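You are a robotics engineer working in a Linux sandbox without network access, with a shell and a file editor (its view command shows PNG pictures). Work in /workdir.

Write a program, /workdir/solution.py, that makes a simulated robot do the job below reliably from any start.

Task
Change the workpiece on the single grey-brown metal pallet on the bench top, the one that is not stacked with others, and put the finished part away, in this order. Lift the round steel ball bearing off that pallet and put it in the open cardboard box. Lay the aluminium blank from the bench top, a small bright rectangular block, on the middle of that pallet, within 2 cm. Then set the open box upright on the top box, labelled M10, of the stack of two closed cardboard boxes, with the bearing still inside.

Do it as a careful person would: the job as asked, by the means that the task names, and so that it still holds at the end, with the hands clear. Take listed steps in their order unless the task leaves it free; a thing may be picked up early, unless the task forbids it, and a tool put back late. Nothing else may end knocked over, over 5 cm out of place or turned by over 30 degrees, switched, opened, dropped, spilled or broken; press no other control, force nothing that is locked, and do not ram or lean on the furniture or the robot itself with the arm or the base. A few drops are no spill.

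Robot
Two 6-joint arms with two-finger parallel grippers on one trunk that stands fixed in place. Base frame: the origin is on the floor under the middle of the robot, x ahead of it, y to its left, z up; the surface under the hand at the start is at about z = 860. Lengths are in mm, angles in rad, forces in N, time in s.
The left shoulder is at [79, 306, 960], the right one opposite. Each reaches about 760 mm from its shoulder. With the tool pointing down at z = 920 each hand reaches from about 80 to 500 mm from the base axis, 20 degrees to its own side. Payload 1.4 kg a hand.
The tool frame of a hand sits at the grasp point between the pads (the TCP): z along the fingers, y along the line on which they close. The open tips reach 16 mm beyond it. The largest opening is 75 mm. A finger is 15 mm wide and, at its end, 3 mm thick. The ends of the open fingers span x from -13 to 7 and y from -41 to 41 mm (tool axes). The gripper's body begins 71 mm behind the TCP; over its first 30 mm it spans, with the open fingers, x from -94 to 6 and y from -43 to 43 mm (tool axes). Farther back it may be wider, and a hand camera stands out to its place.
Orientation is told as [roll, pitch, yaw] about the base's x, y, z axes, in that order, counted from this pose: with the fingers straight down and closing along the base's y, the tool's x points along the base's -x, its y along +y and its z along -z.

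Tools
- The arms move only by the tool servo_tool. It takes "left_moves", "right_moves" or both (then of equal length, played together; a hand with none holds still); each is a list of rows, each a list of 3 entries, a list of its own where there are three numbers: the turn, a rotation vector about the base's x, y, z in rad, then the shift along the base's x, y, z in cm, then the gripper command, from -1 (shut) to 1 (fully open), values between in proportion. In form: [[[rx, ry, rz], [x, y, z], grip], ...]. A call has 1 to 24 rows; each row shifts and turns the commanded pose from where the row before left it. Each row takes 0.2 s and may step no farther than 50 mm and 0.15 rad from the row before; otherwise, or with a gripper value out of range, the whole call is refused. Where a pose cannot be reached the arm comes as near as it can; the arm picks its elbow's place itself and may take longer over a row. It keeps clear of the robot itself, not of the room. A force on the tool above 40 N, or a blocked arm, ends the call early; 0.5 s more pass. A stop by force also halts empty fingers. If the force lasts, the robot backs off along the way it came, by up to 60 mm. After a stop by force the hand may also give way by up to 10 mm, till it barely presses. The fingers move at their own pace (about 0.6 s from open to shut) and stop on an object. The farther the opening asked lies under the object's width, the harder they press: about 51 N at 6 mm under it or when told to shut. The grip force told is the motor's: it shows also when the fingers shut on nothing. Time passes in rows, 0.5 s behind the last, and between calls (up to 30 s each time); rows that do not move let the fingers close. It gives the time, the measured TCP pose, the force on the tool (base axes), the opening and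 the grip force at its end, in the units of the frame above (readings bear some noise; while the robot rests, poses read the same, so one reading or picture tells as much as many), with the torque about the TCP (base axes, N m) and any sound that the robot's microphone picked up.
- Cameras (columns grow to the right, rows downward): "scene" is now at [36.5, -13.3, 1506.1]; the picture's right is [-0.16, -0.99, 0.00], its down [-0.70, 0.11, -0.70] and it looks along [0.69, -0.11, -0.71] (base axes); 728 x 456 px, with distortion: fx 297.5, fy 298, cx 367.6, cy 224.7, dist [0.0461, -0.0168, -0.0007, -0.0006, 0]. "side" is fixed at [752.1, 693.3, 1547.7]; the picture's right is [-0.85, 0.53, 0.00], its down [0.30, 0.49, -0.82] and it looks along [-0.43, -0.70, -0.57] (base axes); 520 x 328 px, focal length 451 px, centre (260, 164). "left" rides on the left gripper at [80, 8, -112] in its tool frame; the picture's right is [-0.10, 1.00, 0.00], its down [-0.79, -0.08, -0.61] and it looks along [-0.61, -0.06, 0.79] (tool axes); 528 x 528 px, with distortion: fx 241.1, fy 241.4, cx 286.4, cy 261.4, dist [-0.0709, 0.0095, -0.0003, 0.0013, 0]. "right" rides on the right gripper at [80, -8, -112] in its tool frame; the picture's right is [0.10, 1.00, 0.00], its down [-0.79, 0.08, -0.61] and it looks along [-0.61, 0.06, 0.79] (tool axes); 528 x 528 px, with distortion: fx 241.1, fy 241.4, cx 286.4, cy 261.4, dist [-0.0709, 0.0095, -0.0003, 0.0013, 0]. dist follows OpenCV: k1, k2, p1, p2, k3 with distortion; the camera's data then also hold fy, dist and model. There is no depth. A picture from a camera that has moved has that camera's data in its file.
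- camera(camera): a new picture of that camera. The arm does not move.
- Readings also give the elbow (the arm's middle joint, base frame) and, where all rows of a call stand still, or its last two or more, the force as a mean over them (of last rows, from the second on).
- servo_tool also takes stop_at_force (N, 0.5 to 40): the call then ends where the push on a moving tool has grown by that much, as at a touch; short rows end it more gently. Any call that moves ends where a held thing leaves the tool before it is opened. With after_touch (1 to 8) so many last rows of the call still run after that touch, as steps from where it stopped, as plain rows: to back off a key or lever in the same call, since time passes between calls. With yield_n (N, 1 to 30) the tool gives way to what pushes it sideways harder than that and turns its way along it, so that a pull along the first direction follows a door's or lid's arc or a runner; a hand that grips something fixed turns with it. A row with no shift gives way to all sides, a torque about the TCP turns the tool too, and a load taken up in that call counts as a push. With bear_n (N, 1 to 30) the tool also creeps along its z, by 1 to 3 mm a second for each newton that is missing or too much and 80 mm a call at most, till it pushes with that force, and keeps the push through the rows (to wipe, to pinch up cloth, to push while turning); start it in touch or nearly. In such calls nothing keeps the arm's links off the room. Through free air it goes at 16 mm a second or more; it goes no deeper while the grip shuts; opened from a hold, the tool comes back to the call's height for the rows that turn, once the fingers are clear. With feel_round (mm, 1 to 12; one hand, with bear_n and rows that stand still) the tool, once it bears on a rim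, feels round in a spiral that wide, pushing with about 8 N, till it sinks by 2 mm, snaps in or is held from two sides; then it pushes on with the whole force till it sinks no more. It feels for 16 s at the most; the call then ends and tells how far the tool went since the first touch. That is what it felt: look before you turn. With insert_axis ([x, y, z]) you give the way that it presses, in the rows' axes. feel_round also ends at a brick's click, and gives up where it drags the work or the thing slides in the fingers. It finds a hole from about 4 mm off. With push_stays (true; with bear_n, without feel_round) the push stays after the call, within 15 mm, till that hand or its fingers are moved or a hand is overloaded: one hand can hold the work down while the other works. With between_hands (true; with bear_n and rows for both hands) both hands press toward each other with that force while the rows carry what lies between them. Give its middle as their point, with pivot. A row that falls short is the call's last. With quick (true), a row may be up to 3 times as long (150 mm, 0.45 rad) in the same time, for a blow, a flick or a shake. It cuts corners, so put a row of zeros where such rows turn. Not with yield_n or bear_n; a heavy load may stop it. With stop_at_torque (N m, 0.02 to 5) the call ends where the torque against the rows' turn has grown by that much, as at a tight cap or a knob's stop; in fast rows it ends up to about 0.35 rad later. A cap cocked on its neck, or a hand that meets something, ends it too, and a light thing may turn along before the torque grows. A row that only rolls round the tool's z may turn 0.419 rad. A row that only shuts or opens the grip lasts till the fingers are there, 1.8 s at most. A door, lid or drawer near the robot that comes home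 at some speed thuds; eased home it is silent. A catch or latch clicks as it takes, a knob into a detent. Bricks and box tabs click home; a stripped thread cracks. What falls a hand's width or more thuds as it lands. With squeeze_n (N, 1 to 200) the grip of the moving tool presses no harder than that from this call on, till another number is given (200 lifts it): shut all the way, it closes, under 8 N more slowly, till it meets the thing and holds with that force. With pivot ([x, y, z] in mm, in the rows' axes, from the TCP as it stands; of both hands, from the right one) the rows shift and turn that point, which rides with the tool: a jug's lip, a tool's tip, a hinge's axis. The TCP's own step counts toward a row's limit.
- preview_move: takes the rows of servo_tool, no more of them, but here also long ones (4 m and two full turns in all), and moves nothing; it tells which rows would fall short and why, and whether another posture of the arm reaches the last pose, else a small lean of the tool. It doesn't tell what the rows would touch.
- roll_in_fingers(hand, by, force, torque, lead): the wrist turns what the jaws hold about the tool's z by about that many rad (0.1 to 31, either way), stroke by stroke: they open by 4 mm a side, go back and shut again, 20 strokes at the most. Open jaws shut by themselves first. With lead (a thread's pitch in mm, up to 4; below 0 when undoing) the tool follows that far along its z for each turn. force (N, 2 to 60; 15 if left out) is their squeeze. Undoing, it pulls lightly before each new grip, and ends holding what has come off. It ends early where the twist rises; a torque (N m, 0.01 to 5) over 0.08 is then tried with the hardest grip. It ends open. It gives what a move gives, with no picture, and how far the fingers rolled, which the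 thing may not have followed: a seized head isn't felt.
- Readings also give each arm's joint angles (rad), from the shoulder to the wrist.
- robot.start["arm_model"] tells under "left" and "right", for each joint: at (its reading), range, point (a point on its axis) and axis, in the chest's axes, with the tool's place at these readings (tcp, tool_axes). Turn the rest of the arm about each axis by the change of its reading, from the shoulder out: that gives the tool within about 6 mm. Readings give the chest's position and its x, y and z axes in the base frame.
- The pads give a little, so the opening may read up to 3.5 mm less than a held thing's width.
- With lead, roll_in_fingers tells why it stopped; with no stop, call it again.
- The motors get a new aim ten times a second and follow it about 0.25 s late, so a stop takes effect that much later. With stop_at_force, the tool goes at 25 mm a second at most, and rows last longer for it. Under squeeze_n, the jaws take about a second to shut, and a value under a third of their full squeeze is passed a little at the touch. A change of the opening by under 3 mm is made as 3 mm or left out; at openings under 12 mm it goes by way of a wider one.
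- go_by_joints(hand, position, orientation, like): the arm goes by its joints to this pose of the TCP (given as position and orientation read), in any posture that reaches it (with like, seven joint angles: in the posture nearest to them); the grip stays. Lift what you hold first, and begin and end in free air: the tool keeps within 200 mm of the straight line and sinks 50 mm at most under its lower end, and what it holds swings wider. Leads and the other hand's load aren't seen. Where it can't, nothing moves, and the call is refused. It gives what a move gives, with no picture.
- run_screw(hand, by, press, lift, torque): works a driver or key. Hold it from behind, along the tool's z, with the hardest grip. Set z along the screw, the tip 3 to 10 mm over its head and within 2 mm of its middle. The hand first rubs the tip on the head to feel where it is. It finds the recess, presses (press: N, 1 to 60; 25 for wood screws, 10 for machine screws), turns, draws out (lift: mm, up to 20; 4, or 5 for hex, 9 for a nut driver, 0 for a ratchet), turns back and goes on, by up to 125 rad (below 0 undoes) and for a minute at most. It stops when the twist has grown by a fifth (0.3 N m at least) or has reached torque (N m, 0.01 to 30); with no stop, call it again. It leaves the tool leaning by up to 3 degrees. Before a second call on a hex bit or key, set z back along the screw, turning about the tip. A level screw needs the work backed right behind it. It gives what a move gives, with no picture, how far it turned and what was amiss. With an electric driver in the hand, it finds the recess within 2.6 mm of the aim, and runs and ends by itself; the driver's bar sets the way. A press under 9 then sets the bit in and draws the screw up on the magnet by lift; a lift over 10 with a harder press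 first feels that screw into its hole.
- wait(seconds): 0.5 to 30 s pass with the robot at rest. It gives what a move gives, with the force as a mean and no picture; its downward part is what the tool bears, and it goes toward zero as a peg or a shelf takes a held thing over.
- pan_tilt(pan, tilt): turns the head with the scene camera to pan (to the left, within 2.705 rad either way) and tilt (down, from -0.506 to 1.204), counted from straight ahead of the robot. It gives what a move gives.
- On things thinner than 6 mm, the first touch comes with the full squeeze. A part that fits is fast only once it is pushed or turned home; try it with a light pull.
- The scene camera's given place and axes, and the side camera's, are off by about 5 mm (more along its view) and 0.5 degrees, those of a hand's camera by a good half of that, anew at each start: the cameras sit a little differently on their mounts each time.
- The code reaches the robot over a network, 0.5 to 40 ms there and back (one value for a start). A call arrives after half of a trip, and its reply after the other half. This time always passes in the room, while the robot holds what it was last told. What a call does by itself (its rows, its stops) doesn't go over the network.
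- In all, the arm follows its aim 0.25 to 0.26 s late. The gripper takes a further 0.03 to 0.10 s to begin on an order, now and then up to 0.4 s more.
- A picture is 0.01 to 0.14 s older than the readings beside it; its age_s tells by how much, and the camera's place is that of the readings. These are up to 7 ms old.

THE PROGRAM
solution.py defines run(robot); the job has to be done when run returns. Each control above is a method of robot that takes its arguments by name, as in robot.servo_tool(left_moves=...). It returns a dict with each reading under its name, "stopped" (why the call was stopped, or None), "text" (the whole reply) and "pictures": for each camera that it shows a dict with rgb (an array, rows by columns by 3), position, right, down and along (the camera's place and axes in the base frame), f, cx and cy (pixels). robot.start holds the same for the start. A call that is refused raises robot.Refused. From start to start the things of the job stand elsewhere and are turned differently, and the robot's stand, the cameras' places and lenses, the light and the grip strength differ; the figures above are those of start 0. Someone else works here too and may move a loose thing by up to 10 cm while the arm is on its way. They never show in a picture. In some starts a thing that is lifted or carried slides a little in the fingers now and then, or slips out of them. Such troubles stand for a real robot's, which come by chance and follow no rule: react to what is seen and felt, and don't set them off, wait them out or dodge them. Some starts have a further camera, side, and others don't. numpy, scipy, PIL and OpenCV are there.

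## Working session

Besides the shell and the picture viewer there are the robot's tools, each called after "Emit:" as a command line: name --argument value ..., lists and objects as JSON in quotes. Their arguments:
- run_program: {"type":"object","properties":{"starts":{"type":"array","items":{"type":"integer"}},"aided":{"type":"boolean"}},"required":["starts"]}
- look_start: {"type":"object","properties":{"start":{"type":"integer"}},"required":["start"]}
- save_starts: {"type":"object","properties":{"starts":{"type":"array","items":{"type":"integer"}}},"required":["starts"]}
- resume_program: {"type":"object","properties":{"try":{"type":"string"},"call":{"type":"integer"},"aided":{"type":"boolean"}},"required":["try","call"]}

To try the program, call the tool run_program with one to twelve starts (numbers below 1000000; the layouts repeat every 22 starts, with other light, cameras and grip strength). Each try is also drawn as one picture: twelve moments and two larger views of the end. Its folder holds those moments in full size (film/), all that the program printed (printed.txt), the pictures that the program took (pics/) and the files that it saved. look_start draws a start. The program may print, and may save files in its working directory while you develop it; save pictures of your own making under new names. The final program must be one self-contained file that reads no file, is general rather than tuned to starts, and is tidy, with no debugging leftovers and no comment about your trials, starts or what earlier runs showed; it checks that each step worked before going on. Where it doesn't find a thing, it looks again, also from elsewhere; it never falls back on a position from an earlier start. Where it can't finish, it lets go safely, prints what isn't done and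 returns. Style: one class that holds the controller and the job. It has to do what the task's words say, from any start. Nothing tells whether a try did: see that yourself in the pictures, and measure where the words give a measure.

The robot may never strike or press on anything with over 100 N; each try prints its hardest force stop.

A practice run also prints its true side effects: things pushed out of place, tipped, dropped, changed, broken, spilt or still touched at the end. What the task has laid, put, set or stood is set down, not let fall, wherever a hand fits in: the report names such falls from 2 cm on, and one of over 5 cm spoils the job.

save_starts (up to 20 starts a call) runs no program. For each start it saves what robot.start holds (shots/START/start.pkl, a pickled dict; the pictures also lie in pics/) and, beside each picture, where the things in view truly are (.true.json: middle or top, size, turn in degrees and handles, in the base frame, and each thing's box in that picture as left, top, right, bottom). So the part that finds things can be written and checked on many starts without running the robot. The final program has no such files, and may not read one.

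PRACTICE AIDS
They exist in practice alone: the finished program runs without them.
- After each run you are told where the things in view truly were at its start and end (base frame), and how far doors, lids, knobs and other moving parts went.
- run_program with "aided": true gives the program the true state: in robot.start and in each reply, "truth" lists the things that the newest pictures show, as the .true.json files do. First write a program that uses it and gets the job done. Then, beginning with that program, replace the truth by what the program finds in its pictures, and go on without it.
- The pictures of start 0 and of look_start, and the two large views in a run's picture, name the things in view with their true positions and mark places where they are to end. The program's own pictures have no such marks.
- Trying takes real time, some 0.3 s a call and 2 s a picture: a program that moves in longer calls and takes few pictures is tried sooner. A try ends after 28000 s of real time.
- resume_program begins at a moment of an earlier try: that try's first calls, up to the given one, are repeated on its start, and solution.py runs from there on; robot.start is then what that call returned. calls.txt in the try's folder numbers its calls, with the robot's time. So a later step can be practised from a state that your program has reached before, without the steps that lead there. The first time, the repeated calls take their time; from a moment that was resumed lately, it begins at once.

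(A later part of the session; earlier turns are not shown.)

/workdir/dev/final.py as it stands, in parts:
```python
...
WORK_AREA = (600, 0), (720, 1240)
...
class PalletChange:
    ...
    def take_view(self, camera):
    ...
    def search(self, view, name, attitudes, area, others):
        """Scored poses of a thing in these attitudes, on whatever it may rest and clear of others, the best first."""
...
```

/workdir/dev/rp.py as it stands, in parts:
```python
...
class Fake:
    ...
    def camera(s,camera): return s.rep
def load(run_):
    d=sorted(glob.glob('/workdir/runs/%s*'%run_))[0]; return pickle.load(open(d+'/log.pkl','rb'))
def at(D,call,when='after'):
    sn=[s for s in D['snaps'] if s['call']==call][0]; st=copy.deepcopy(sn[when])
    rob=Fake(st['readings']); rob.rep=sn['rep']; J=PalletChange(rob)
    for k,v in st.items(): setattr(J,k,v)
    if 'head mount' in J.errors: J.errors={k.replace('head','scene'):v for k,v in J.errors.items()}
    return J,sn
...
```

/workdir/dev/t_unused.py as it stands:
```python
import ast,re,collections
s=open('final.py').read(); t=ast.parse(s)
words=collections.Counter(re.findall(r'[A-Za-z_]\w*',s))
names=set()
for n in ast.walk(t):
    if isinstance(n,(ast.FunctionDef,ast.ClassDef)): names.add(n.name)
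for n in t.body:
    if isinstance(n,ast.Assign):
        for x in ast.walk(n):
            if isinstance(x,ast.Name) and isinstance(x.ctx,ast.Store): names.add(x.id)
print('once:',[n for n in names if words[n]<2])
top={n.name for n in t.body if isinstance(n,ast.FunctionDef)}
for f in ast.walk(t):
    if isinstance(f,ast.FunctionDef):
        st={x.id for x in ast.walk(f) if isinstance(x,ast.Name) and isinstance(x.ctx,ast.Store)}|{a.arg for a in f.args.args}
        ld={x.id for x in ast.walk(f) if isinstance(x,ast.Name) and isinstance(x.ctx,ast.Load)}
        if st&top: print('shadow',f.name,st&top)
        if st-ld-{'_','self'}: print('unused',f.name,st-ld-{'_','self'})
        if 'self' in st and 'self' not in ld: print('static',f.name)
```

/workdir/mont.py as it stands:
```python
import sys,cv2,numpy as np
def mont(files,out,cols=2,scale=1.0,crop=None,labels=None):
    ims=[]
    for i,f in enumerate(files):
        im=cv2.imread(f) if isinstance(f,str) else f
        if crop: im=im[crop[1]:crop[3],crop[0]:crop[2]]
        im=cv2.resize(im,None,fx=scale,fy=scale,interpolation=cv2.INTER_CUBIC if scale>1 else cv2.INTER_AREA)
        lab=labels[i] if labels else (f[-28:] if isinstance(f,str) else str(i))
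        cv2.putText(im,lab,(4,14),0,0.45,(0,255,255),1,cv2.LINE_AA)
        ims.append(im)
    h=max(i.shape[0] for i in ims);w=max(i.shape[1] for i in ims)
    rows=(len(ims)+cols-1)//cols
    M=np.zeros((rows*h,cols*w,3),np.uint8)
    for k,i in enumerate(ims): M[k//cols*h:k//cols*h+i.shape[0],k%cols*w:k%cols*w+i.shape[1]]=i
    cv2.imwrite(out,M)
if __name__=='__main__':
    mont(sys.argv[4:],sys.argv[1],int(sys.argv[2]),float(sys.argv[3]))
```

View /workdir/v/a.png

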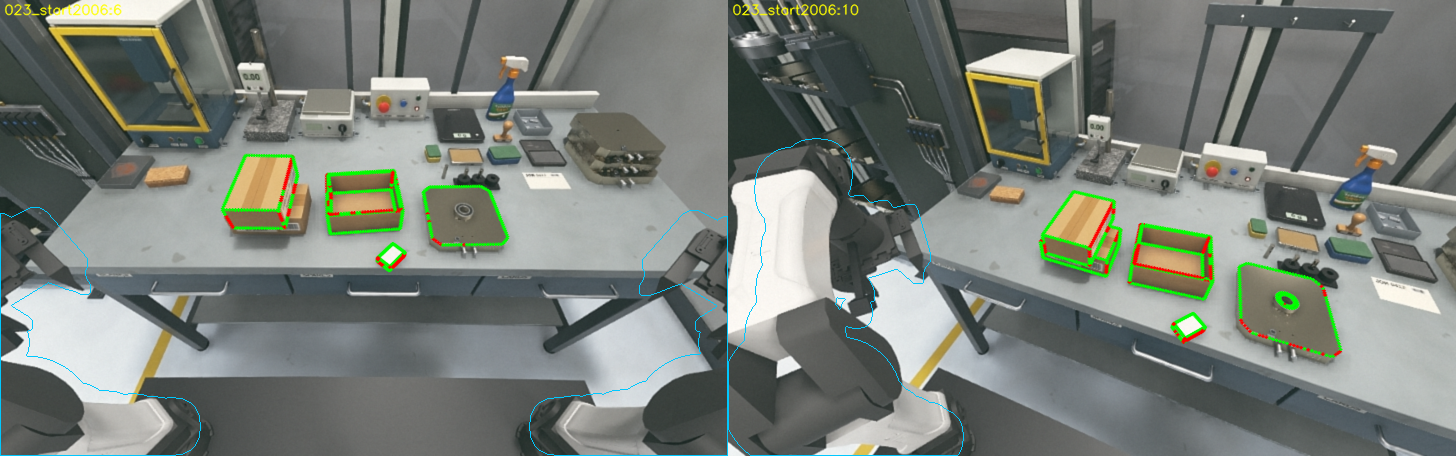

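```bash
cd /workdir/dev && sed -n 4,9p ../runs/023_start2006/notes.txt | cut -c1-200; cat > /tmp/t_b.py <<'E'
import sys; sys.path.insert(0,'/workdir/dev')
from rp import *
D=load('023_start2006')
for c in (6,8,10,81,83,85,106,108,110):
    try: J,sn=at(D,c)
    except IndexError: continue
    if sn['camera']!='scene': continue
    v=J.take_view('scene'); J.things.pop('bearing',None)
    f=J.search(v,'bearing',[np.eye(3)],WORK_AREA,dict(J.things))
    print(c,'grain %.3f'%v.grain,[(round(s,2),fr[:3,3].round().tolist()) for s,fr in f[:4]])
E
python /tmp/t_b.py
```

```text
  6  16.9 look scene ('top box', 'box', 'pallet', 'blank', 'bearing') MISS ['bearing'] | 9 fits ; bea 0.83/77 |  6.3s
  8  25.5 look scene ('bearing',) MISS ['bearing'] | top 0.86/488 box 0.79/742 pal 0.75/229 bla 0.73/127 low 0.88/277 ; bea 0.72/71 |  0.9s
 10  28.0 look scene ('bearing',)  | top 0.75/349 box 0.76/733 pal 0.83/320 bla 0.75/135 low 0.88/214 ; bea 0.95/99 ; top 0.75/349 box 0.76/733 pal 0.85/320 bla 0.76/135 low 0.89/214 bea 0.93/99 |  be
 10  28.0 GAUGE left
 11  34.1    servo l 22 ask [ 119.6 -288.2   51.9] got [ 118.  -283.3   51.5] at [ 328.4  204.9 1129.6] tilt 35 F [-3.7  2.9 -6.3] w 75.0 
 12  34.1 look left ()  | fin 0.94/431 top 0.91/454 box 0.81/813 pal 0.86/220 bla 0.81/163 low 0.95/369 bea 0.35/71 ; fin 0.95/431 top 0.91/454 box 0.81/813 pal 0.86/220 bla 0.80/163 low 0.95/369 |  3
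6 grain 0.006 [(np.float64(0.61), [554.0, -273.0, 892.0]), (np.float64(0.39), [320.0, -430.0, 860.0]), (np.float64(0.37), [292.0, 406.0, 860.0]), (np.float64(0.37), [532.0, -273.0, 892.0])]
8 grain 0.006 [(np.float64(0.48), [571.0, -264.0, 892.0]), (np.float64(0.33), [302.0, 400.0, 860.0]), (np.float64(0.32), [356.0, 530.0, 860.0]), (np.float64(0.32), [278.0, -434.0, 860.0])]
10 grain 0.007 [(np.float64(0.82), [574.0, -275.0, 892.0]), (np.float64(0.44), [552.0, -273.0, 892.0]), (np.float64(0.41), [308.0, 424.0, 860.0]), (np.float64(0.24), [655.0, 92.0, 864.0])]
81 grain 0.005 [(np.float64(0.55), [566.0, -266.0, 892.0]), (np.float64(0.39), [306.0, 404.0, 860.0]), (np.float64(0.37), [340.0, -430.0, 860.0]), (np.float64(0.34), [722.0, -402.0, 860.0])]
83 grain 0.006 [(np.float64(0.53), [565.0, -265.0, 893.0]), (np.float64(0.35), [308.0, 392.0, 860.0]), (np.float64(0.32), [304.0, -440.0, 860.0]), (np.float64(0.23), [634.0, 47.0, 864.0])]
85 grain 0.007 [(np.float64(0.89), [567.0, -266.0, 893.0]), (np.float64(0.44), [308.0, 424.0, 860.0]), (np.float64(0.39), [545.0, -266.0, 893.0]), (np.float64(0.36), [362.0, -438.0, 860.0])]
106 grain 0.005 [(np.float64(0.56), [562.0, -264.0, 893.0]), (np.float64(0.41), [308.0, 404.0, 860.0]), (np.float64(0.34), [722.0, -402.0, 860.0]), (np.float64(0.32), [278.0, -420.0, 860.0])]
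108 grain 0.006 [(np.float64(0.49), [561.0, -263.0, 893.0]), (np.float64(0.37), [362.0, -574.0, 860.0]), (np.float64(0.37), [308.0, 392.0, 860.0]), (np.float64(0.37), [543.0, -251.0, 893.0])]
110 grain 0.007 [(np.float64(0.93), [561.0, -264.0, 893.0]), (np.float64(0.43), [308.0, 424.0, 860.0]), (np.float64(0.39), [539.0, -264.0, 893.0]), (np.float64(0.22), [637.0, -116.0, 864.0])]
```

```bash
cd /workdir/dev && ./build.sh final && mkdir -p bak5 && cp p1_head.py p2_see.py p3_plan.py p4_look.py p5_job.py bak5/ && awk 'length>120' ../solution.py | wc -l && python t_unused.py; md5sum ../solution.py
```

```text
1687 ../solution.py
0
once: ['__init__']
13339d4e16833b191595efa8055a68e1  ../solution.py
```

Emit:
run_program --starts '[3025,3026,3027,3028,3029,3030,3031,3032,3033,3034,3035]'

```text
start 3025: the program ran to its end; ended at 282 s after 192 calls; force stops 0; side effects: none; picture: runs/024_start3025/film.png
truly, at the start (base frame, mm): ball bearing middle [520.0, -220.0, 899.0], turned 0.0 degrees; packing box middle [620.0, 47.0, 900.0], turned 13.0 degrees; aluminium blank middle [437.0, -11.0, 870.0], turned 155.0 degrees; pallet middle [511.0, -220.0, 876.0], turned 0.0 degrees; stud box middle [530.0, 320.0, 965.0], turned 0.0 degrees; stud box middle [530.0, 320.0, 895.0], turned 90.0 degrees; dowel pin middle [670.0, -300.0, 895.0], turned 0.0 degrees; dowel block middle [670.0, -300.0, 875.0], turned -90.0 degrees; dowel pin middle [670.0, -255.0, 895.0], turned 0.0 degrees; left bench drawer middle [533.0, 553.0, 711.0], slid to 0.0 (shut 0.0, open 380.0); right bench drawer middle [533.0, -553.0, 711.0], slid to 0.0 (shut 0.0, open 380.0); dowel pin middle [700.0, -200.0, 887.0], turned 0.0 degrees; middle bench drawer middle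 [533.0, 0.0, 711.0], slid to 0.0 (shut 0.0, open 380.0)
truly, at the end (base frame, mm): ball bearing middle [528.0, 322.0, 1011.0], turned 67.0 degrees; packing box middle [530.0, 322.0, 1040.0], turned 0.0 degrees; aluminium blank middle [516.0, -218.0, 902.0], turned -171.0 degrees; pallet middle [511.0, -220.0, 876.0], turned 0.0 degrees; stud box middle [530.0, 320.0, 965.0], turned 0.0 degrees; stud box middle [530.0, 320.0, 895.0], turned 90.0 degrees
truly, parts that move: left bench drawer slides from 0 (shut) to 380 (open) mm: 0 at the start, 0 to 0 on the way, 0 at the end; right bench drawer slides from 0 (shut) to 380 (open) mm: 0 at the start, 0 to 0 on the way, 0 at the end; middle bench drawer slides from 0 (shut) to 380 (open) mm: 0 at the start, 0 to 0 on the way, 0 at the end; heater switch turns from 0 (shut) to 90 (open) degrees: 0 at the start, 0 to 0 on the way, 0 at the end; cell stop button slides from 0 (shut) to 6 (open) mm: 0 at the start, 0 to 0 on the way, 0 at the end; gauge lifting handle slides from 0 (shut) to 42 (open) mm: -0 at the start, -0 to -0 on the way, -0 at the end; bench scale tare button slides from 0 (shut) to 2 (open) mm: -0 at the start, -0 to -0 on the way, -0 at the end
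The job is done.

start 3026: the program ran to its end; ended at 174 s after 115 calls; force stops 0; side effects: none; picture: runs/024_start3026/film.png
truly, at the start (base frame, mm): ball bearing middle [470.0, -220.0, 899.0], turned 0.0 degrees; packing box middle [538.0, 18.0, 900.0], turned -23.0 degrees; aluminium blank middle [341.0, -55.0, 870.0], turned -84.0 degrees; pallet middle [461.0, -220.0, 876.0], turned 0.0 degrees; stud box middle [480.0, 320.0, 965.0], turned 0.0 degrees; stud box middle [480.0, 320.0, 895.0], turned 90.0 degrees; dowel pin middle [620.0, -300.0, 895.0], turned 0.0 degrees; dowel block middle [620.0, -300.0, 875.0], turned -90.0 degrees; dowel pin middle [620.0, -255.0, 895.0], turned 0.0 degrees; right bench drawer middle [483.0, -553.0, 711.0], slid to 0.0 (shut 0.0, open 380.0); dowel pin middle [650.0, -200.0, 887.0], turned 0.0 degrees; middle bench drawer middle [483.0, 0.0, 711.0], slid to 0.0 (shut 0.0, open 380.0); job card middle [640.0, -530.0, 860.0], turned -90.0 degrees; left bench drawer middle [483.0, 553.0, 711.0], slid to 0.0 (shut 0.0, open 380.0); oil pad tin middle [750.0, -290.0, 869.0], turned -90.0 degrees
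truly, at the end (base frame, mm): ball bearing middle [480.0, 321.0, 1011.0], turned 69.0 degrees; packing box middle [480.0, 322.0, 1040.0], turned 0.0 degrees; aluminium blank middle [466.0, -221.0, 902.0], turned -170.0 degrees; pallet middle [461.0, -220.0, 876.0], turned 0.0 degrees; stud box middle [480.0, 320.0, 965.0], turned 0.0 degrees; stud box middle [480.0, 320.0, 895.0], turned 90.0 degrees
truly, parts that move: right bench drawer slides from 0 (shut) to 380 (open) mm: 0 at the start, 0 to 0 on the way, 0 at the end; middle bench drawer slides from 0 (shut) to 380 (open) mm: 0 at the start, 0 to 0 on the way, 0 at the end; left bench drawer slides from 0 (shut) to 380 (open) mm: 0 at the start, 0 to 0 on the way, 0 at the end; heater switch turns from 0 (shut) to 90 (open) degrees: 0 at the start, 0 to 0 on the way, 0 at the end; cell stop button slides from 0 (shut) to 6 (open) mm: 0 at the start, 0 to 0 on the way, 0 at the end; reset button slides from 0 (shut) to 4 (open) mm: -0 at the start, -0 to -0 on the way, -0 at the end; gauge lifting handle slides from 0 (shut) to 42 (open) mm: -0 at the start, -0 to -0 on the way, -0 at the end; marker start button slides from 0 (shut) to 4 (open) mm: -0 at the start, -0 to -0 on the way, -0 at the end
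The job is done.

start 3027: the program ran to its end; ended at 241 s after 166 calls; force stops 0; side effects: none; picture: runs/024_start3027/film.png
truly, at the start (base frame, mm): ball bearing middle [570.0, -270.0, 899.0], turned 0.0 degrees; packing box middle [713.0, 18.0, 900.0], turned 91.0 degrees; aluminium blank middle [432.0, -89.0, 870.0], turned 106.0 degrees; pallet middle [561.0, -270.0, 876.0], turned 0.0 degrees; stud box middle [580.0, 270.0, 965.0], turned 0.0 degrees; stud box middle [580.0, 270.0, 895.0], turned 90.0 degrees; dowel pin middle [720.0, -305.0, 895.0], turned 0.0 degrees; dowel pin middle [720.0, -350.0, 895.0], turned 0.0 degrees; dowel block middle [720.0, -350.0, 875.0], turned -90.0 degrees; dowel pin middle [750.0, -250.0, 887.0], turned 0.0 degrees; middle bench drawer middle [583.0, -50.0, 711.0], slid to 0.0 (shut 0.0, open 380.0); left bench drawer middle [583.0, 503.0, 711.0], slid to 0.0 (shut 0.0, open 380.0); right bench drawer middle [583.0, -603.0, 711.0], slid to 0.0 (shut 0.0, open 380.0); job card middle [740.0, -580.0, 860.0], turned -90.0 degrees
truly, at the end (base frame, mm): ball bearing middle [579.0, 271.0, 1011.0], turned 93.0 degrees; packing box middle [582.0, 272.0, 1040.0], turned 173.0 degrees; aluminium blank middle [572.0, -269.0, 902.0], turned 94.0 degrees; pallet middle [561.0, -270.0, 876.0], turned 0.0 degrees; stud box middle [580.0, 270.0, 965.0], turned 0.0 degrees
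truly, parts that move: middle bench drawer slides from 0 (shut) to 380 (open) mm: 0 at the start, 0 to 0 on the way, 0 at the end; left bench drawer slides from 0 (shut) to 380 (open) mm: 0 at the start, 0 to 0 on the way, 0 at the end; right bench drawer slides from 0 (shut) to 380 (open) mm: 0 at the start, 0 to 0 on the way, 0 at the end; heater switch turns from 0 (shut) to 90 (open) degrees: 0 at the start, 0 to 0 on the way, 0 at the end; gauge lifting handle slides from 0 (shut) to 42 (open) mm: -0 at the start, -0 to -0 on the way, -0 at the end; cell stop button slides from 0 (shut) to 6 (open) mm: 0 at the start, 0 to 0 on the way, 0 at the end; reset button slides from 0 (shut) to 4 (open) mm: -0 at the start, -0 to -0 on the way, -0 at the end
The job is done.

start 3028: the program ran to its end; ended at 320 s after 212 calls; force stops 0; side effects: none; picture: runs/024_start3028/film.png
truly, at the start (base frame, mm): ball bearing middle [570.0, -270.0, 899.0], turned 0.0 degrees; packing box middle [677.0, -8.0, 900.0], turned -158.0 degrees; aluminium blank middle [494.0, -93.0, 870.0], turned 18.0 degrees; pallet middle [561.0, -270.0, 876.0], turned 0.0 degrees; stud box middle [580.0, 270.0, 965.0], turned 0.0 degrees; stud box middle [580.0, 270.0, 895.0], turned 90.0 degrees; dowel pin middle [720.0, -305.0, 895.0], turned 0.0 degrees; dowel pin middle [720.0, -350.0, 895.0], turned 0.0 degrees; dowel block middle [720.0, -350.0, 875.0], turned -90.0 degrees; dowel pin middle [750.0, -250.0, 887.0], turned 0.0 degrees; middle bench drawer middle [583.0, -50.0, 711.0], slid to 0.0 (shut 0.0, open 380.0); left bench drawer middle [583.0, 503.0, 711.0], slid to 0.0 (shut 0.0, open 380.0); right bench drawer middle [583.0, -603.0, 711.0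], slid to 0.0 (shut 0.0, open 380.0); job card middle [740.0, -580.0, 860.0], turned -90.0 degrees
truly, at the end (base frame, mm): ball bearing middle [580.0, 267.0, 1011.0], turned 105.0 degrees; packing box middle [581.0, 269.0, 1040.0], turned 0.0 degrees; aluminium blank middle [566.0, -269.0, 902.0], turned 3.0 degrees; pallet middle [561.0, -270.0, 876.0], turned 0.0 degrees; stud box middle [580.0, 270.0, 965.0], turned 0.0 degrees
truly, parts that move: middle bench drawer slides from 0 (shut) to 380 (open) mm: 0 at the start, 0 to 0 on the way, 0 at the end; left bench drawer slides from 0 (shut) to 380 (open) mm: 0 at the start, 0 to 0 on the way, 0 at the end; right bench drawer slides from 0 (shut) to 380 (open) mm: 0 at the start, 0 to 0 on the way, 0 at the end; heater switch turns from 0 (shut) to 90 (open) degrees: 0 at the start, 0 to 0 on the way, 0 at the end; gauge lifting handle slides from 0 (shut) to 42 (open) mm: -0 at the start, -0 to -0 on the way, -0 at the end
Setback: the bearing isn't where it was
The job is done.

start 3029: the program ran to its end; ended at 272 s after 172 calls; force stops 0; side effects: none; picture: runs/024_start3029/film.png
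truly, at the start (base frame, mm): ball bearing middle [570.0, -270.0, 899.0], turned 0.0 degrees; packing box middle [701.0, -7.0, 900.0], turned -68.0 degrees; aluminium blank middle [520.0, -122.0, 870.0], turned -92.0 degrees; pallet middle [561.0, -270.0, 876.0], turned 0.0 degrees; stud box middle [580.0, 270.0, 965.0], turned 0.0 degrees; stud box middle [580.0, 270.0, 895.0], turned 90.0 degrees; dowel pin middle [720.0, -305.0, 895.0], turned 0.0 degrees; dowel pin middle [720.0, -350.0, 895.0], turned 0.0 degrees; dowel block middle [720.0, -350.0, 875.0], turned -90.0 degrees; dowel pin middle [750.0, -250.0, 887.0], turned 0.0 degrees; middle bench drawer middle [583.0, -50.0, 711.0], slid to 0.0 (shut 0.0, open 380.0); left bench drawer middle [583.0, 503.0, 711.0], slid to 0.0 (shut 0.0, open 380.0); right bench drawer middle [583.0, -603.0, 711.0], slid to 0.0 (shut 0.0, open 380.0); job card middle [740.0, -580.0, 860.0], turned -90.0 degrees
truly, at the end (base frame, mm): ball bearing middle [582.0, 271.0, 1011.0], turned 95.0 degrees; packing box middle [583.0, 273.0, 1040.0], turned 1.0 degrees; aluminium blank middle [566.0, -270.0, 902.0], turned -177.0 degrees; pallet middle [561.0, -270.0, 876.0], turned 0.0 degrees; stud box middle [580.0, 270.0, 965.0], turned 0.0 degrees
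truly, parts that move: middle bench drawer slides from 0 (shut) to 380 (open) mm: 0 at the start, 0 to 0 on the way, 0 at the end; left bench drawer slides from 0 (shut) to 380 (open) mm: 0 at the start, 0 to 0 on the way, 0 at the end; right bench drawer slides from 0 (shut) to 380 (open) mm: 0 at the start, 0 to 0 on the way, 0 at the end; heater switch turns from 0 (shut) to 90 (open) degrees: 0 at the start, 0 to 0 on the way, 0 at the end; cell stop button slides from 0 (shut) to 6 (open) mm: 0 at the start, 0 to 0 on the way, 0 at the end; gauge lifting handle slides from 0 (shut) to 42 (open) mm: -0 at the start, -0 to -0 on the way, -0 at the end
Setback: the bearing isn't where it was
The job is done.

start 3030: the program ran to its end; ended at 652 s after 138 calls; force stops 0; side effects: bearing was dropped, not set down; ball bearing was let fall 10 cm into its place; picture: runs/024_start3030/film.png
truly, at the start (base frame, mm): ball bearing middle [570.0, -270.0, 899.0], turned 0.0 degrees; packing box middle [647.0, 11.0, 900.0], turned 16.0 degrees; aluminium blank middle [441.0, -50.0, 870.0], turned 68.0 degrees; pallet middle [561.0, -270.0, 876.0], turned 0.0 degrees; stud box middle [580.0, 270.0, 965.0], turned 0.0 degrees; stud box middle [580.0, 270.0, 895.0], turned 90.0 degrees; dowel pin middle [720.0, -305.0, 895.0], turned 0.0 degrees; dowel pin middle [720.0, -350.0, 895.0], turned 0.0 degrees; dowel block middle [720.0, -350.0, 875.0], turned -90.0 degrees; dowel pin middle [750.0, -250.0, 887.0], turned 0.0 degrees; middle bench drawer middle [583.0, -50.0, 711.0], slid to 0.0 (shut 0.0, open 380.0); left bench drawer middle [583.0, 503.0, 711.0], slid to 0.0 (shut 0.0, open 380.0); right bench drawer middle [583.0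, -603.0, 711.0], slid to 0.0 (shut 0.0, open 380.0); job card middle [740.0, -580.0, 860.0], turned -90.0 degrees
truly, at the end (base frame, mm): ball bearing middle [574.0, -140.0, 867.0], turned -34.0 degrees; packing box middle [586.0, 11.0, 900.0], turned 88.0 degrees; aluminium blank middle [441.0, -50.0, 870.0], turned 68.0 degrees; pallet middle [561.0, -270.0, 876.0], turned 0.0 degrees; stud box middle [580.0, 270.0, 965.0], turned 0.0 degrees
truly, parts that move: middle bench drawer slides from 0 (shut) to 380 (open) mm: 0 at the start, 0 to 0 on the way, 0 at the end; left bench drawer slides from 0 (shut) to 380 (open) mm: 0 at the start, 0 to 0 on the way, 0 at the end; right bench drawer slides from 0 (shut) to 380 (open) mm: 0 at the start, 0 to 0 on the way, 0 at the end; heater switch turns from 0 (shut) to 90 (open) degrees: 0 at the start, 0 to 0 on the way, 0 at the end
Setback: the right hand was stopped: stopped in row 6 (right hand): the held thing left the tool; the commanded pose is now the measured one
Setback: the right hand was stopped: stopped in row 13 (right hand): the held thing left the tool; the commanded pose is now the measured one
Setback: the bearing cannot be reached
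Setback: the bearing cannot be reached
Setback: the bearing cannot be reached
Setback: the bearing cannot be reached
Setback: the bearing cannot be reached
Setback: the bearing cannot be reached
Setback: the bearing cannot be reached
Setback: the bearing cannot be reached
Setback: the bearing cannot be reached
Setback: the bearing cannot be reached
Setback: the bearing cannot be reached
Setback: the bearing cannot be reached
Setback: the bearing cannot be reached
Setback: the bearing cannot be reached
Setback: the bearing cannot be reached
Setback: the bearing cannot be reached
Not done: bearing into the box, blank onto the pallet, box onto the stack

start 3031: the program ran to its end; ended at 223 s after 159 calls; force stops 0; side effects: none; picture: runs/024_start3031/film.png
truly, at the start (base frame, mm): ball bearing middle [520.0, -220.0, 899.0], turned 0.0 degrees; packing box middle [658.0, 33.0, 900.0], turned 103.0 degrees; aluminium blank middle [379.0, 21.0, 870.0], turned -90.0 degrees; pallet middle [511.0, -220.0, 876.0], turned 0.0 degrees; stud box middle [530.0, 320.0, 965.0], turned 0.0 degrees; stud box middle [530.0, 320.0, 895.0], turned 90.0 degrees; dowel pin middle [670.0, -300.0, 895.0], turned 0.0 degrees; dowel block middle [670.0, -300.0, 875.0], turned -90.0 degrees; dowel pin middle [670.0, -255.0, 895.0], turned 0.0 degrees; right bench drawer middle [533.0, -553.0, 711.0], slid to 0.0 (shut 0.0, open 380.0); left bench drawer middle [533.0, 553.0, 711.0], slid to 0.0 (shut 0.0, open 380.0); dowel pin middle [700.0, -200.0, 887.0], turned 0.0 degrees; middle bench drawer middle [533.0, 0.0, 711.0], slid to 0.0 (shut 0.0, open 380.0); job card middle [690.0, -530.0, 860.0], turned -90.0 degrees
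truly, at the end (base frame, mm): ball bearing middle [532.0, 321.0, 1011.0], turned 93.0 degrees; packing box middle [533.0, 324.0, 1040.0], turned -179.0 degrees; aluminium blank middle [516.0, -220.0, 902.0], turned -81.0 degrees; pallet middle [511.0, -220.0, 876.0], turned 0.0 degrees; stud box middle [530.0, 320.0, 965.0], turned 0.0 degrees; stud box middle [530.0, 320.0, 895.0], turned 90.0 degrees
truly, parts that move: right bench drawer slides from 0 (shut) to 380 (open) mm: 0 at the start, 0 to 0 on the way, 0 at the end; left bench drawer slides from 0 (shut) to 380 (open) mm: 0 at the start, 0 to 0 on the way, 0 at the end; middle bench drawer slides from 0 (shut) to 380 (open) mm: 0 at the start, 0 to 0 on the way, 0 at the end; heater switch turns from 0 (shut) to 90 (open) degrees: 0 at the start, 0 to 0 on the way, 0 at the end; cell stop button slides from 0 (shut) to 6 (open) mm: 0 at the start, 0 to 0 on the way, 0 at the end; gauge lifting handle slides from 0 (shut) to 42 (open) mm: -0 at the start, -0 to -0 on the way, -0 at the end
The job is done.

start 3032: the program ran to its end; ended at 226 s after 157 calls; force stops 0; side effects: none; picture: runs/024_start3032/film.png
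truly, at the start (base frame, mm): ball bearing middle [520.0, -270.0, 899.0], turned 0.0 degrees; packing box middle [584.0, 21.0, 900.0], turned -20.0 degrees; aluminium blank middle [400.0, -82.0, 870.0], turned 84.0 degrees; pallet middle [511.0, -270.0, 876.0], turned 0.0 degrees; stud box middle [530.0, 270.0, 965.0], turned 0.0 degrees; stud box middle [530.0, 270.0, 895.0], turned 90.0 degrees; left bench drawer middle [533.0, 503.0, 711.0], slid to 0.0 (shut 0.0, open 380.0); dowel pin middle [670.0, -305.0, 895.0], turned 0.0 degrees; dowel pin middle [670.0, -350.0, 895.0], turned 0.0 degrees; dowel block middle [670.0, -350.0, 875.0], turned -90.0 degrees; middle bench drawer middle [533.0, -50.0, 711.0], slid to 0.0 (shut 0.0, open 380.0); dowel pin middle [700.0, -250.0, 887.0], turned 0.0 degrees; right bench drawer middle [533.0, -603.0, 711.0], slid to 0.0 (shut 0.0, open 380.0)
truly, at the end (base frame, mm): ball bearing middle [529.0, 273.0, 1011.0], turned 102.0 degrees; packing box middle [531.0, 273.0, 1040.0], turned 0.0 degrees; aluminium blank middle [518.0, -273.0, 902.0], turned 93.0 degrees; pallet middle [511.0, -270.0, 876.0], turned 0.0 degrees; stud box middle [530.0, 270.0, 965.0], turned 0.0 degrees; stud box middle [530.0, 270.0, 895.0], turned 90.0 degrees
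truly, parts that move: left bench drawer slides from 0 (shut) to 380 (open) mm: 0 at the start, 0 to 0 on the way, 0 at the end; middle bench drawer slides from 0 (shut) to 380 (open) mm: 0 at the start, 0 to 0 on the way, 0 at the end; right bench drawer slides from 0 (shut) to 380 (open) mm: 0 at the start, 0 to 0 on the way, 0 at the end; heater switch turns from 0 (shut) to 90 (open) degrees: 0 at the start, 0 to 0 on the way, 0 at the end; gauge lifting handle slides from 0 (shut) to 42 (open) mm: -0 at the start, -0 to -0 on the way, -0 at the end
The job is done.

start 3033: the program ran to its end; ended at 330 s after 208 calls; force stops 0; side effects: blank was dropped, not set down; picture: runs/024_start3033/film.png
truly, at the start (base frame, mm): ball bearing middle [470.0, -320.0, 899.0], turned 0.0 degrees; packing box middle [539.0, -44.0, 900.0], turned -139.0 degrees; aluminium blank middle [348.0, -92.0, 870.0], turned -82.0 degrees; pallet middle [461.0, -320.0, 876.0], turned 0.0 degrees; stud box middle [480.0, 220.0, 965.0], turned 0.0 degrees; left bench drawer middle [483.0, 453.0, 711.0], slid to 0.0 (shut 0.0, open 380.0); stud box middle [480.0, 220.0, 895.0], turned 90.0 degrees; sanding block middle [630.0, 580.0, 875.0], turned -80.0 degrees; dowel pin middle [620.0, -355.0, 895.0], turned 0.0 degrees; middle bench drawer middle [483.0, -100.0, 711.0], slid to 0.0 (shut 0.0, open 380.0); dowel pin middle [620.0, -400.0, 895.0], turned 0.0 degrees; dowel block middle [620.0, -400.0, 875.0], turned -90.0 degrees; dowel pin middle [650.0, -300.0, 887.0], turned 0.0 degrees; steel plate middle [655.0, 720.0, 870.0], turned 0.0 degrees; marker start button middle [782.0, 530.0, 900.0], slid to -0.0 (shut 0.0, open 4.0); right bench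 drawer middle [483.0, -653.0, 711.0], slid to 0.0 (shut 0.0, open 380.0)
truly, at the end (base frame, mm): ball bearing middle [479.0, 196.0, 1011.0], turned 80.0 degrees; packing box middle [480.0, 220.0, 1040.0], turned 180.0 degrees; aluminium blank middle [469.0, -317.0, 902.0], turned -94.0 degrees; pallet middle [461.0, -320.0, 876.0], turned 0.0 degrees; stud box middle [480.0, 220.0, 965.0], turned 0.0 degrees; stud box middle [480.0, 220.0, 895.0], turned 90.0 degrees
truly, parts that move: left bench drawer slides from 0 (shut) to 380 (open) mm: 0 at the start, 0 to 0 on the way, 0 at the end; middle bench drawer slides from 0 (shut) to 380 (open) mm: 0 at the start, 0 to 0 on the way, 0 at the end; marker start button slides from 0 (shut) to 4 (open) mm: -0 at the start, -0 to -0 on the way, -0 at the end; right bench drawer slides from 0 (shut) to 380 (open) mm: 0 at the start, 0 to 0 on the way, 0 at the end; heater switch turns from 0 (shut) to 90 (open) degrees: 0 at the start, 0 to 0 on the way, 0 at the end; cell stop button slides from 0 (shut) to 6 (open) mm: 0 at the start, 0 to 0 on the way, 0 at the end; reset button slides from 0 (shut) to 4 (open) mm: -0 at the start, -0 to -0 on the way, -0 at the end; gauge lifting handle slides from 0 (shut) to 42 (open) mm: -0 at the start, -0 to -0 on the way, -0 at the end
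Setback: the box isn't where it was
Setback: the right hand was stopped: stopped in row 14 (right hand): the held thing left the tool; the commanded pose is now the measured one
Setback: the right hand was stopped: stopped in row 12 (right hand): the held thing left the tool; the commanded pose is now the measured one
The job is done.

start 3034: the program ran to its end; ended at 227 s after 161 calls; force stops 0; side effects: none; picture: runs/024_start3034/film.png
truly, at the start (base frame, mm): ball bearing middle [520.0, -270.0, 899.0], turned 0.0 degrees; packing box middle [659.0, 0.0, 900.0], turned 68.0 degrees; aluminium blank middle [395.0, -109.0, 870.0], turned 172.0 degrees; pallet middle [511.0, -270.0, 876.0], turned 0.0 degrees; stud box middle [530.0, 270.0, 965.0], turned 0.0 degrees; stud box middle [530.0, 270.0, 895.0], turned 90.0 degrees; left bench drawer middle [533.0, 503.0, 711.0], slid to 0.0 (shut 0.0, open 380.0); dowel pin middle [670.0, -305.0, 895.0], turned 0.0 degrees; dowel pin middle [670.0, -350.0, 895.0], turned 0.0 degrees; dowel block middle [670.0, -350.0, 875.0], turned -90.0 degrees; middle bench drawer middle [533.0, -50.0, 711.0], slid to 0.0 (shut 0.0, open 380.0); dowel pin middle [700.0, -250.0, 887.0], turned 0.0 degrees; right bench drawer middle [533.0, -603.0, 711.0], slid to 0.0 (shut 0.0, open 380.0)
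truly, at the end (base frame, mm): ball bearing middle [529.0, 270.0, 1011.0], turned 113.0 degrees; packing box middle [529.0, 272.0, 1040.0], turned 180.0 degrees; aluminium blank middle [518.0, -271.0, 902.0], turned -176.0 degrees; pallet middle [511.0, -270.0, 876.0], turned 0.0 degrees; stud box middle [530.0, 270.0, 965.0], turned 0.0 degrees; stud box middle [530.0, 270.0, 895.0], turned 90.0 degrees
truly, parts that move: left bench drawer slides from 0 (shut) to 380 (open) mm: 0 at the start, 0 to 0 on the way, 0 at the end; middle bench drawer slides from 0 (shut) to 380 (open) mm: 0 at the start, 0 to 0 on the way, 0 at the end; right bench drawer slides from 0 (shut) to 380 (open) mm: 0 at the start, 0 to 0 on the way, 0 at the end; heater switch turns from 0 (shut) to 90 (open) degrees: 0 at the start, 0 to 0 on the way, 0 at the end; cell stop button slides from 0 (shut) to 6 (open) mm: 0 at the start, 0 to 0 on the way, 0 at the end; bench scale tare button slides from 0 (shut) to 2 (open) mm: -0 at the start, -0 to -0 on the way, -0 at the end; gauge lifting handle slides from 0 (shut) to 42 (open) mm: -0 at the start, -0 to -0 on the way, -0 at the end
The job is done.

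start 3035: the program ran to its end; ended at 284 s after 193 calls; force stops 0; side effects: none; picture: runs/024_start3035/film.png
truly, at the start (base frame, mm): ball bearing middle [470.0, -270.0, 899.0], turned 0.0 degrees; packing box middle [550.0, 59.0, 900.0], turned -2.0 degrees; aluminium blank middle [436.0, -121.0, 870.0], turned -63.0 degrees; pallet middle [461.0, -270.0, 876.0], turned 0.0 degrees; stud box middle [480.0, 270.0, 965.0], turned 0.0 degrees; dowel pin middle [620.0, -305.0, 895.0], turned 0.0 degrees; dowel pin middle [620.0, -350.0, 895.0], turned 0.0 degrees; dowel block middle [620.0, -350.0, 875.0], turned -90.0 degrees; stud box middle [480.0, 270.0, 895.0], turned 90.0 degrees; dowel pin middle [650.0, -250.0, 887.0], turned 0.0 degrees; middle bench drawer middle [483.0, -50.0, 711.0], slid to 0.0 (shut 0.0, open 380.0); right bench drawer middle [483.0, -603.0, 711.0], slid to 0.0 (shut 0.0, open 380.0); left bench drawer middle [483.0, 503.0, 711.0], slid to 0.0 (shut 0.0, open 380.0); job card middle [640.0, -580.0, 860.0], turned -90.0 degrees; oil pad tin middle [750.0, -340.0, 869.0], turned -90.0 degrees
truly, at the end (base frame, mm): ball bearing middle [481.0, 272.0, 1011.0], turned 72.0 degrees; packing box middle [481.0, 273.0, 1040.0], turned 0.0 degrees; aluminium blank middle [467.0, -269.0, 902.0], turned 5.0 degrees; pallet middle [461.0, -270.0, 876.0], turned 0.0 degrees; stud box middle [480.0, 270.0, 965.0], turned 0.0 degrees; stud box middle [480.0, 270.0, 895.0], turned 90.0 degrees
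truly, parts that move: middle bench drawer slides from 0 (shut) to 380 (open) mm: 0 at the start, 0 to 0 on the way, 0 at the end; right bench drawer slides from 0 (shut) to 380 (open) mm: 0 at the start, 0 to 0 on the way, 0 at the end; left bench drawer slides from 0 (shut) to 380 (open) mm: 0 at the start, 0 to 0 on the way, 0 at the end; heater switch turns from 0 (shut) to 90 (open) degrees: 0 at the start, 0 to 0 on the way, 0 at the end; cell stop button slides from 0 (shut) to 6 (open) mm: 0 at the start, 0 to 0 on the way, 0 at the end; reset button slides from 0 (shut) to 4 (open) mm: -0 at the start, -0 to -0 on the way, -0 at the end; gauge lifting handle slides from 0 (shut) to 42 (open) mm: -0 at the start, -0 to -0 on the way, -0 at the end
The job is done.
```

```bash
cd /workdir && cat > dev/pm.py <<'E'
"""pm.py RUN from to cols scale : montage of a run's own pictures between two calls"""
import sys,cv2,glob,os
sys.path.insert(0,'/workdir')
from mont import mont
d=sorted(glob.glob('/workdir/runs/%s*'%sys.argv[1]))[0]
cc=[l.split()[0] for l in open(d+'/calls.txt') if 'camera' in l]
pp=sorted(p for p in os.listdir(d+'/pics') if p.endswith('.png') and not p.startswith('000_'))
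sel=[(c,p) for c,p in zip(cc,pp) if int(sys.argv[2])<=int(c)<=int(sys.argv[3]) and (len(sys.argv)<7 or sys.argv[6] in p)]
ims=[cv2.imread(d+'/pics/'+p) for c,p in sel]
ims=[cv2.resize(i[80:340, 250:550],(528,458)) if i.shape[1]==728 else i for i in ims]
mont(ims,'/workdir/v/a.png',int(sys.argv[4]),float(sys.argv[5]),labels=[c+' '+p for c,p in sel])
E
python dev/pm.py 024_start3033 60 175 5 0.55 scene; sed -n 60,175p runs/024_start3033/calls.txt | awk '{printf "%s:%s%s ",$1,$2,($4=="servo_tool"?"":substr($4,1,4))}'; cat dev/t_repick.py | head -40
```

```text
60:128.4 61:128.4came 62:130.1 63:131.8 64:132.8 65:132.8came 66:138.5 67:139.2 68:139.3came 69:142.3 70:143.1 71:143.8 72:144.6 73:145.5 74:146.3 75:147.0 76:147.8 77:148.6 78:149.3 79:150.1 80:150.8 81:151.8 82:154.1 83:154.2came 84:159.9 85:161.0pan_ 86:161.0came 87:162.7 88:167.7 89:168.5 90:168.5came 91:170.2 92:171.0 93:171.8 94:172.6 95:172.6came 96:174.0 97:174.8 98:174.8came 99:176.1 100:176.2came 101:177.8 102:180.0 103:181.0 104:181.0came 105:185.5 106:187.0wait 107:188.2 108:189.8 109:194.7 110:195.8pan_ 111:195.8came 112:200.1 113:205.2 114:205.2came 115:207.1 116:207.9 117:208.6 118:208.7came 119:210.0 120:210.8 121:210.8came 122:212.2 123:212.9 124:213.0came 125:214.6 126:217.2 127:218.2 128:218.2came 129:222.9 130:224.4wait 131:225.6 132:227.2 133:232.2 134:233.2pan_ 135:233.3came 136:242.0 137:247.0 138:247.7 139:247.8came 140:249.9 141:250.7 142:250.7came 143:252.3 144:253.0 145:253.1came 146:254.7 147:257.2 148:258.2 149:258.3came 150:264.6 151:266.9 152:267.9 153:267.9came 154:269.4 155:270.2 156:270.9 157:271.7 158:271.8came 159:273.0 160:273.8 161:273.8came 162:275.2 163:276.0 164:276.7 165:277.5 166:278.2 167:279.0 168:279.8 169:280.5 170:281.5 171:282.6 172:282.7came 173:288.3 174:289.3pan_ 175:289.4came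 import sys
sys.argv=sys.argv[:1]
exec(open('/workdir/dev/rp.py').read().split("if __name__")[0])
D=load('014_start27'); J,sn=at(D,49); J.chart_bench(J.take_view('scene'))
print(np.linalg.inv(J.things['box'])@J.things['bearing'])
t=time.time(); p=J.plan_into_box('right',J.things); print(p.ease,p.tilt/DEG,time.time()-t)
t=time.time(); p=J.plan_pick('right','bearing',J.things,p.tilt); print(p.ease,time.time()-t)
for hand in SIDES:
  print(hand)
  for y in range(45,-46,-15):
    row=[]
    for x in range(-66,67,22):
        th=dict(J.things); th['bearing']=J.things['box']@pose((x,y,WALL))
        row.append(J.plan_pick(hand,'bearing',th,25*DEG).ease)
    print(y,np.round(row,2))
```

View /workdir/v/a.png

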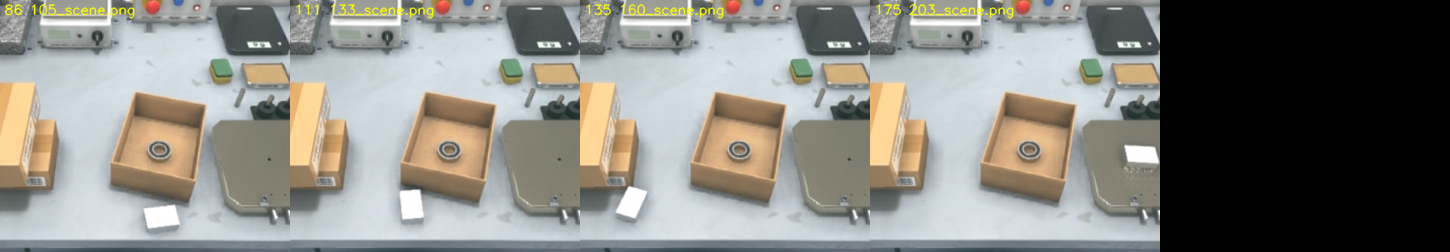

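```bash
cd /workdir && cat > solution.py <<'E'
def run(robot):
    s = robot.start
    print({k: s[k] for k in s if k.startswith("right_") and "joint" not in k}, s.get("stopped"))
    print([l for l in s["text"].split("\n") if "sound" in l or "heard" in l])
    r = robot.camera(camera="scene")
    print([(t["name"], t["centre"], t.get("tilt")) for t in r["truth"] if "blank" in t["name"] or "packing" in t["name"]])
E
python dev/pm.py 024_start3033 98 149 4 0.6 right
```

```text
(no output)
```

Emit:
resume_program --try "024_start3033" --call 105 --aided true

```text
start 3033: the program ran to its end; ended at 186 s after 1 calls; force stops 0; side effects: blank was dropped, not set down; aluminium blank was let fall 16 cm into its place; picture: runs/025_start3033/film.png
truly, at the start (base frame, mm): ball bearing middle [470.0, -320.0, 899.0], turned 0.0 degrees; packing box middle [539.0, -44.0, 900.0], turned -139.0 degrees; aluminium blank middle [348.0, -92.0, 870.0], turned -82.0 degrees; pallet middle [461.0, -320.0, 876.0], turned 0.0 degrees; stud box middle [480.0, 220.0, 965.0], turned 0.0 degrees; left bench drawer middle [483.0, 453.0, 711.0], slid to 0.0 (shut 0.0, open 380.0); stud box middle [480.0, 220.0, 895.0], turned 90.0 degrees; sanding block middle [630.0, 580.0, 875.0], turned -80.0 degrees; dowel pin middle [620.0, -355.0, 895.0], turned 0.0 degrees; middle bench drawer middle [483.0, -100.0, 711.0], slid to 0.0 (shut 0.0, open 380.0); dowel pin middle [620.0, -400.0, 895.0], turned 0.0 degrees; dowel block middle [620.0, -400.0, 875.0], turned -90.0 degrees; dowel pin middle [650.0, -300.0, 887.0], turned 0.0 degrees; steel plate middle [655.0, 720.0, 870.0], turned 0.0 degrees; marker start button middle [782.0, 530.0, 900.0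], slid to -0.0 (shut 0.0, open 4.0); right bench drawer middle [483.0, -653.0, 711.0], slid to 0.0 (shut 0.0, open 380.0)
truly, at the end (base frame, mm): ball bearing middle [505.0, -101.0, 871.0], turned 65.0 degrees; packing box middle [503.0, -99.0, 900.0], turned 165.0 degrees; aluminium blank middle [374.0, -18.0, 870.0], turned 6.0 degrees; pallet middle [461.0, -320.0, 876.0], turned 0.0 degrees; stud box middle [480.0, 220.0, 965.0], turned 0.0 degrees; stud box middle [480.0, 220.0, 895.0], turned 90.0 degrees; middle bench drawer middle [483.0, -100.0, 711.0], slid to 0.0 (shut 0.0, open 380.0); dowel pin middle [650.0, -300.0, 887.0], turned 0.0 degrees; dowel pin middle [620.0, -355.0, 895.0], turned 0.0 degrees; dowel pin middle [620.0, -400.0, 895.0], turned 0.0 degrees; dowel block middle [620.0, -400.0, 875.0], turned -90.0 degrees
truly, parts that move: left bench drawer slides from 0 (shut) to 380 (open) mm: 0 at the start, 0 to 0 on the way, 0 at the end; middle bench drawer slides from 0 (shut) to 380 (open) mm: 0 at the start, 0 to 0 on the way, 0 at the end; marker start button slides from 0 (shut) to 4 (open) mm: -0 at the start, -0 to -0 on the way, -0 at the end; right bench drawer slides from 0 (shut) to 380 (open) mm: 0 at the start, 0 to 0 on the way, 0 at the end; heater switch turns from 0 (shut) to 90 (open) degrees: 0 at the start, 0 to 0 on the way, 0 at the end; cell stop button slides from 0 (shut) to 6 (open) mm: 0 at the start, 0 to 0 on the way, 0 at the end; reset button slides from 0 (shut) to 4 (open) mm: -0 at the start, -0 to -0 on the way, -0 at the end
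{'right_position': [386.3, -81.7, 1056.3], 'right_orientation': [0.047, -0.702, 0.051], 'right_ft_force': [-1.4, 0.2, 1.2], 'right_wrist_torque': [-0.07, 0.02, -0.08], 'right_gripper_width': 0.0, 'right_grip_force': 17.4, 'right_elbow': [87.9, -277.0, 1223.1]} stopped in row 14 (right hand): the held thing left the tool; the commanded pose is now the measured one
['heard: thud']
[('packing box', [503.0, -99.0, 900.0], 0), ('aluminium blank', [374.0, -18.0, 870.0], 0)]
```

Emit:
resume_program --try "024_start3033" --call 129 --aided true

```text
start 3033: the program ran to its end; ended at 225 s after 1 calls; force stops 0; side effects: none; picture: runs/026_start3033/film.png
truly, at the start (base frame, mm): ball bearing middle [470.0, -320.0, 899.0], turned 0.0 degrees; packing box middle [539.0, -44.0, 900.0], turned -139.0 degrees; aluminium blank middle [348.0, -92.0, 870.0], turned -82.0 degrees; pallet middle [461.0, -320.0, 876.0], turned 0.0 degrees; stud box middle [480.0, 220.0, 965.0], turned 0.0 degrees; left bench drawer middle [483.0, 453.0, 711.0], slid to 0.0 (shut 0.0, open 380.0); stud box middle [480.0, 220.0, 895.0], turned 90.0 degrees; sanding block middle [630.0, 580.0, 875.0], turned -80.0 degrees; dowel pin middle [620.0, -355.0, 895.0], turned 0.0 degrees; middle bench drawer middle [483.0, -100.0, 711.0], slid to 0.0 (shut 0.0, open 380.0); dowel pin middle [620.0, -400.0, 895.0], turned 0.0 degrees; dowel block middle [620.0, -400.0, 875.0], turned -90.0 degrees; dowel pin middle [650.0, -300.0, 887.0], turned 0.0 degrees; steel plate middle [655.0, 720.0, 870.0], turned 0.0 degrees; marker start button middle [782.0, 530.0, 900.0], slid to -0.0 (shut 0.0, open 4.0); right bench drawer middle [483.0, -653.0, 711.0], slid to 0.0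 (shut 0.0, open 380.0)
truly, at the end (base frame, mm): ball bearing middle [505.0, -101.0, 871.0], turned 65.0 degrees; packing box middle [503.0, -99.0, 900.0], turned 165.0 degrees; aluminium blank middle [382.0, 33.0, 870.0], turned -5.0 degrees; pallet middle [461.0, -320.0, 876.0], turned 0.0 degrees; stud box middle [480.0, 220.0, 965.0], turned 0.0 degrees; dowel pin middle [650.0, -300.0, 887.0], turned 0.0 degrees; dowel pin middle [620.0, -355.0, 895.0], turned 0.0 degrees; dowel pin middle [620.0, -400.0, 895.0], turned 0.0 degrees; middle bench drawer middle [483.0, -100.0, 711.0], slid to 0.0 (shut 0.0, open 380.0); dowel block middle [620.0, -400.0, 875.0], turned -90.0 degrees; oiling sponge middle [760.0, -278.0, 875.0]; oil pad tin middle [750.0, -390.0, 869.0], turned -90.0 degrees; stud box middle [480.0, 220.0, 895.0], turned 90.0 degrees; heater switch middle [860.0, 42.0, 905.0], turned to 0.0 degrees (shut 0.0, open 90.0)
truly, parts that move: left bench drawer slides from 0 (shut) to 380 (open) mm: 0 at the start, 0 to 0 on the way, 0 at the end; middle bench drawer slides from 0 (shut) to 380 (open) mm: 0 at the start, 0 to 0 on the way, 0 at the end; marker start button slides from 0 (shut) to 4 (open) mm: -0 at the start, -0 to -0 on the way, -0 at the end; right bench drawer slides from 0 (shut) to 380 (open) mm: 0 at the start, 0 to 0 on the way, 0 at the end; heater switch turns from 0 (shut) to 90 (open) degrees: 0 at the start, 0 to 0 on the way, 0 at the end
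{'right_position': [485.1, -165.7, 992.7], 'right_orientation': [0.054, -0.636, -0.061], 'right_ft_force': [4.8, 2.5, 2.7], 'right_wrist_torque': [-0.05, 0.03, -0.07], 'right_gripper_width': 0.0, 'right_grip_force': 38.5, 'right_elbow': [143.9, -270.0, 1215.1]} None
[]
[('packing box', [503.0, -99.0, 900.0], 0), ('aluminium blank', [382.0, 33.0, 870.0], 0)]
```

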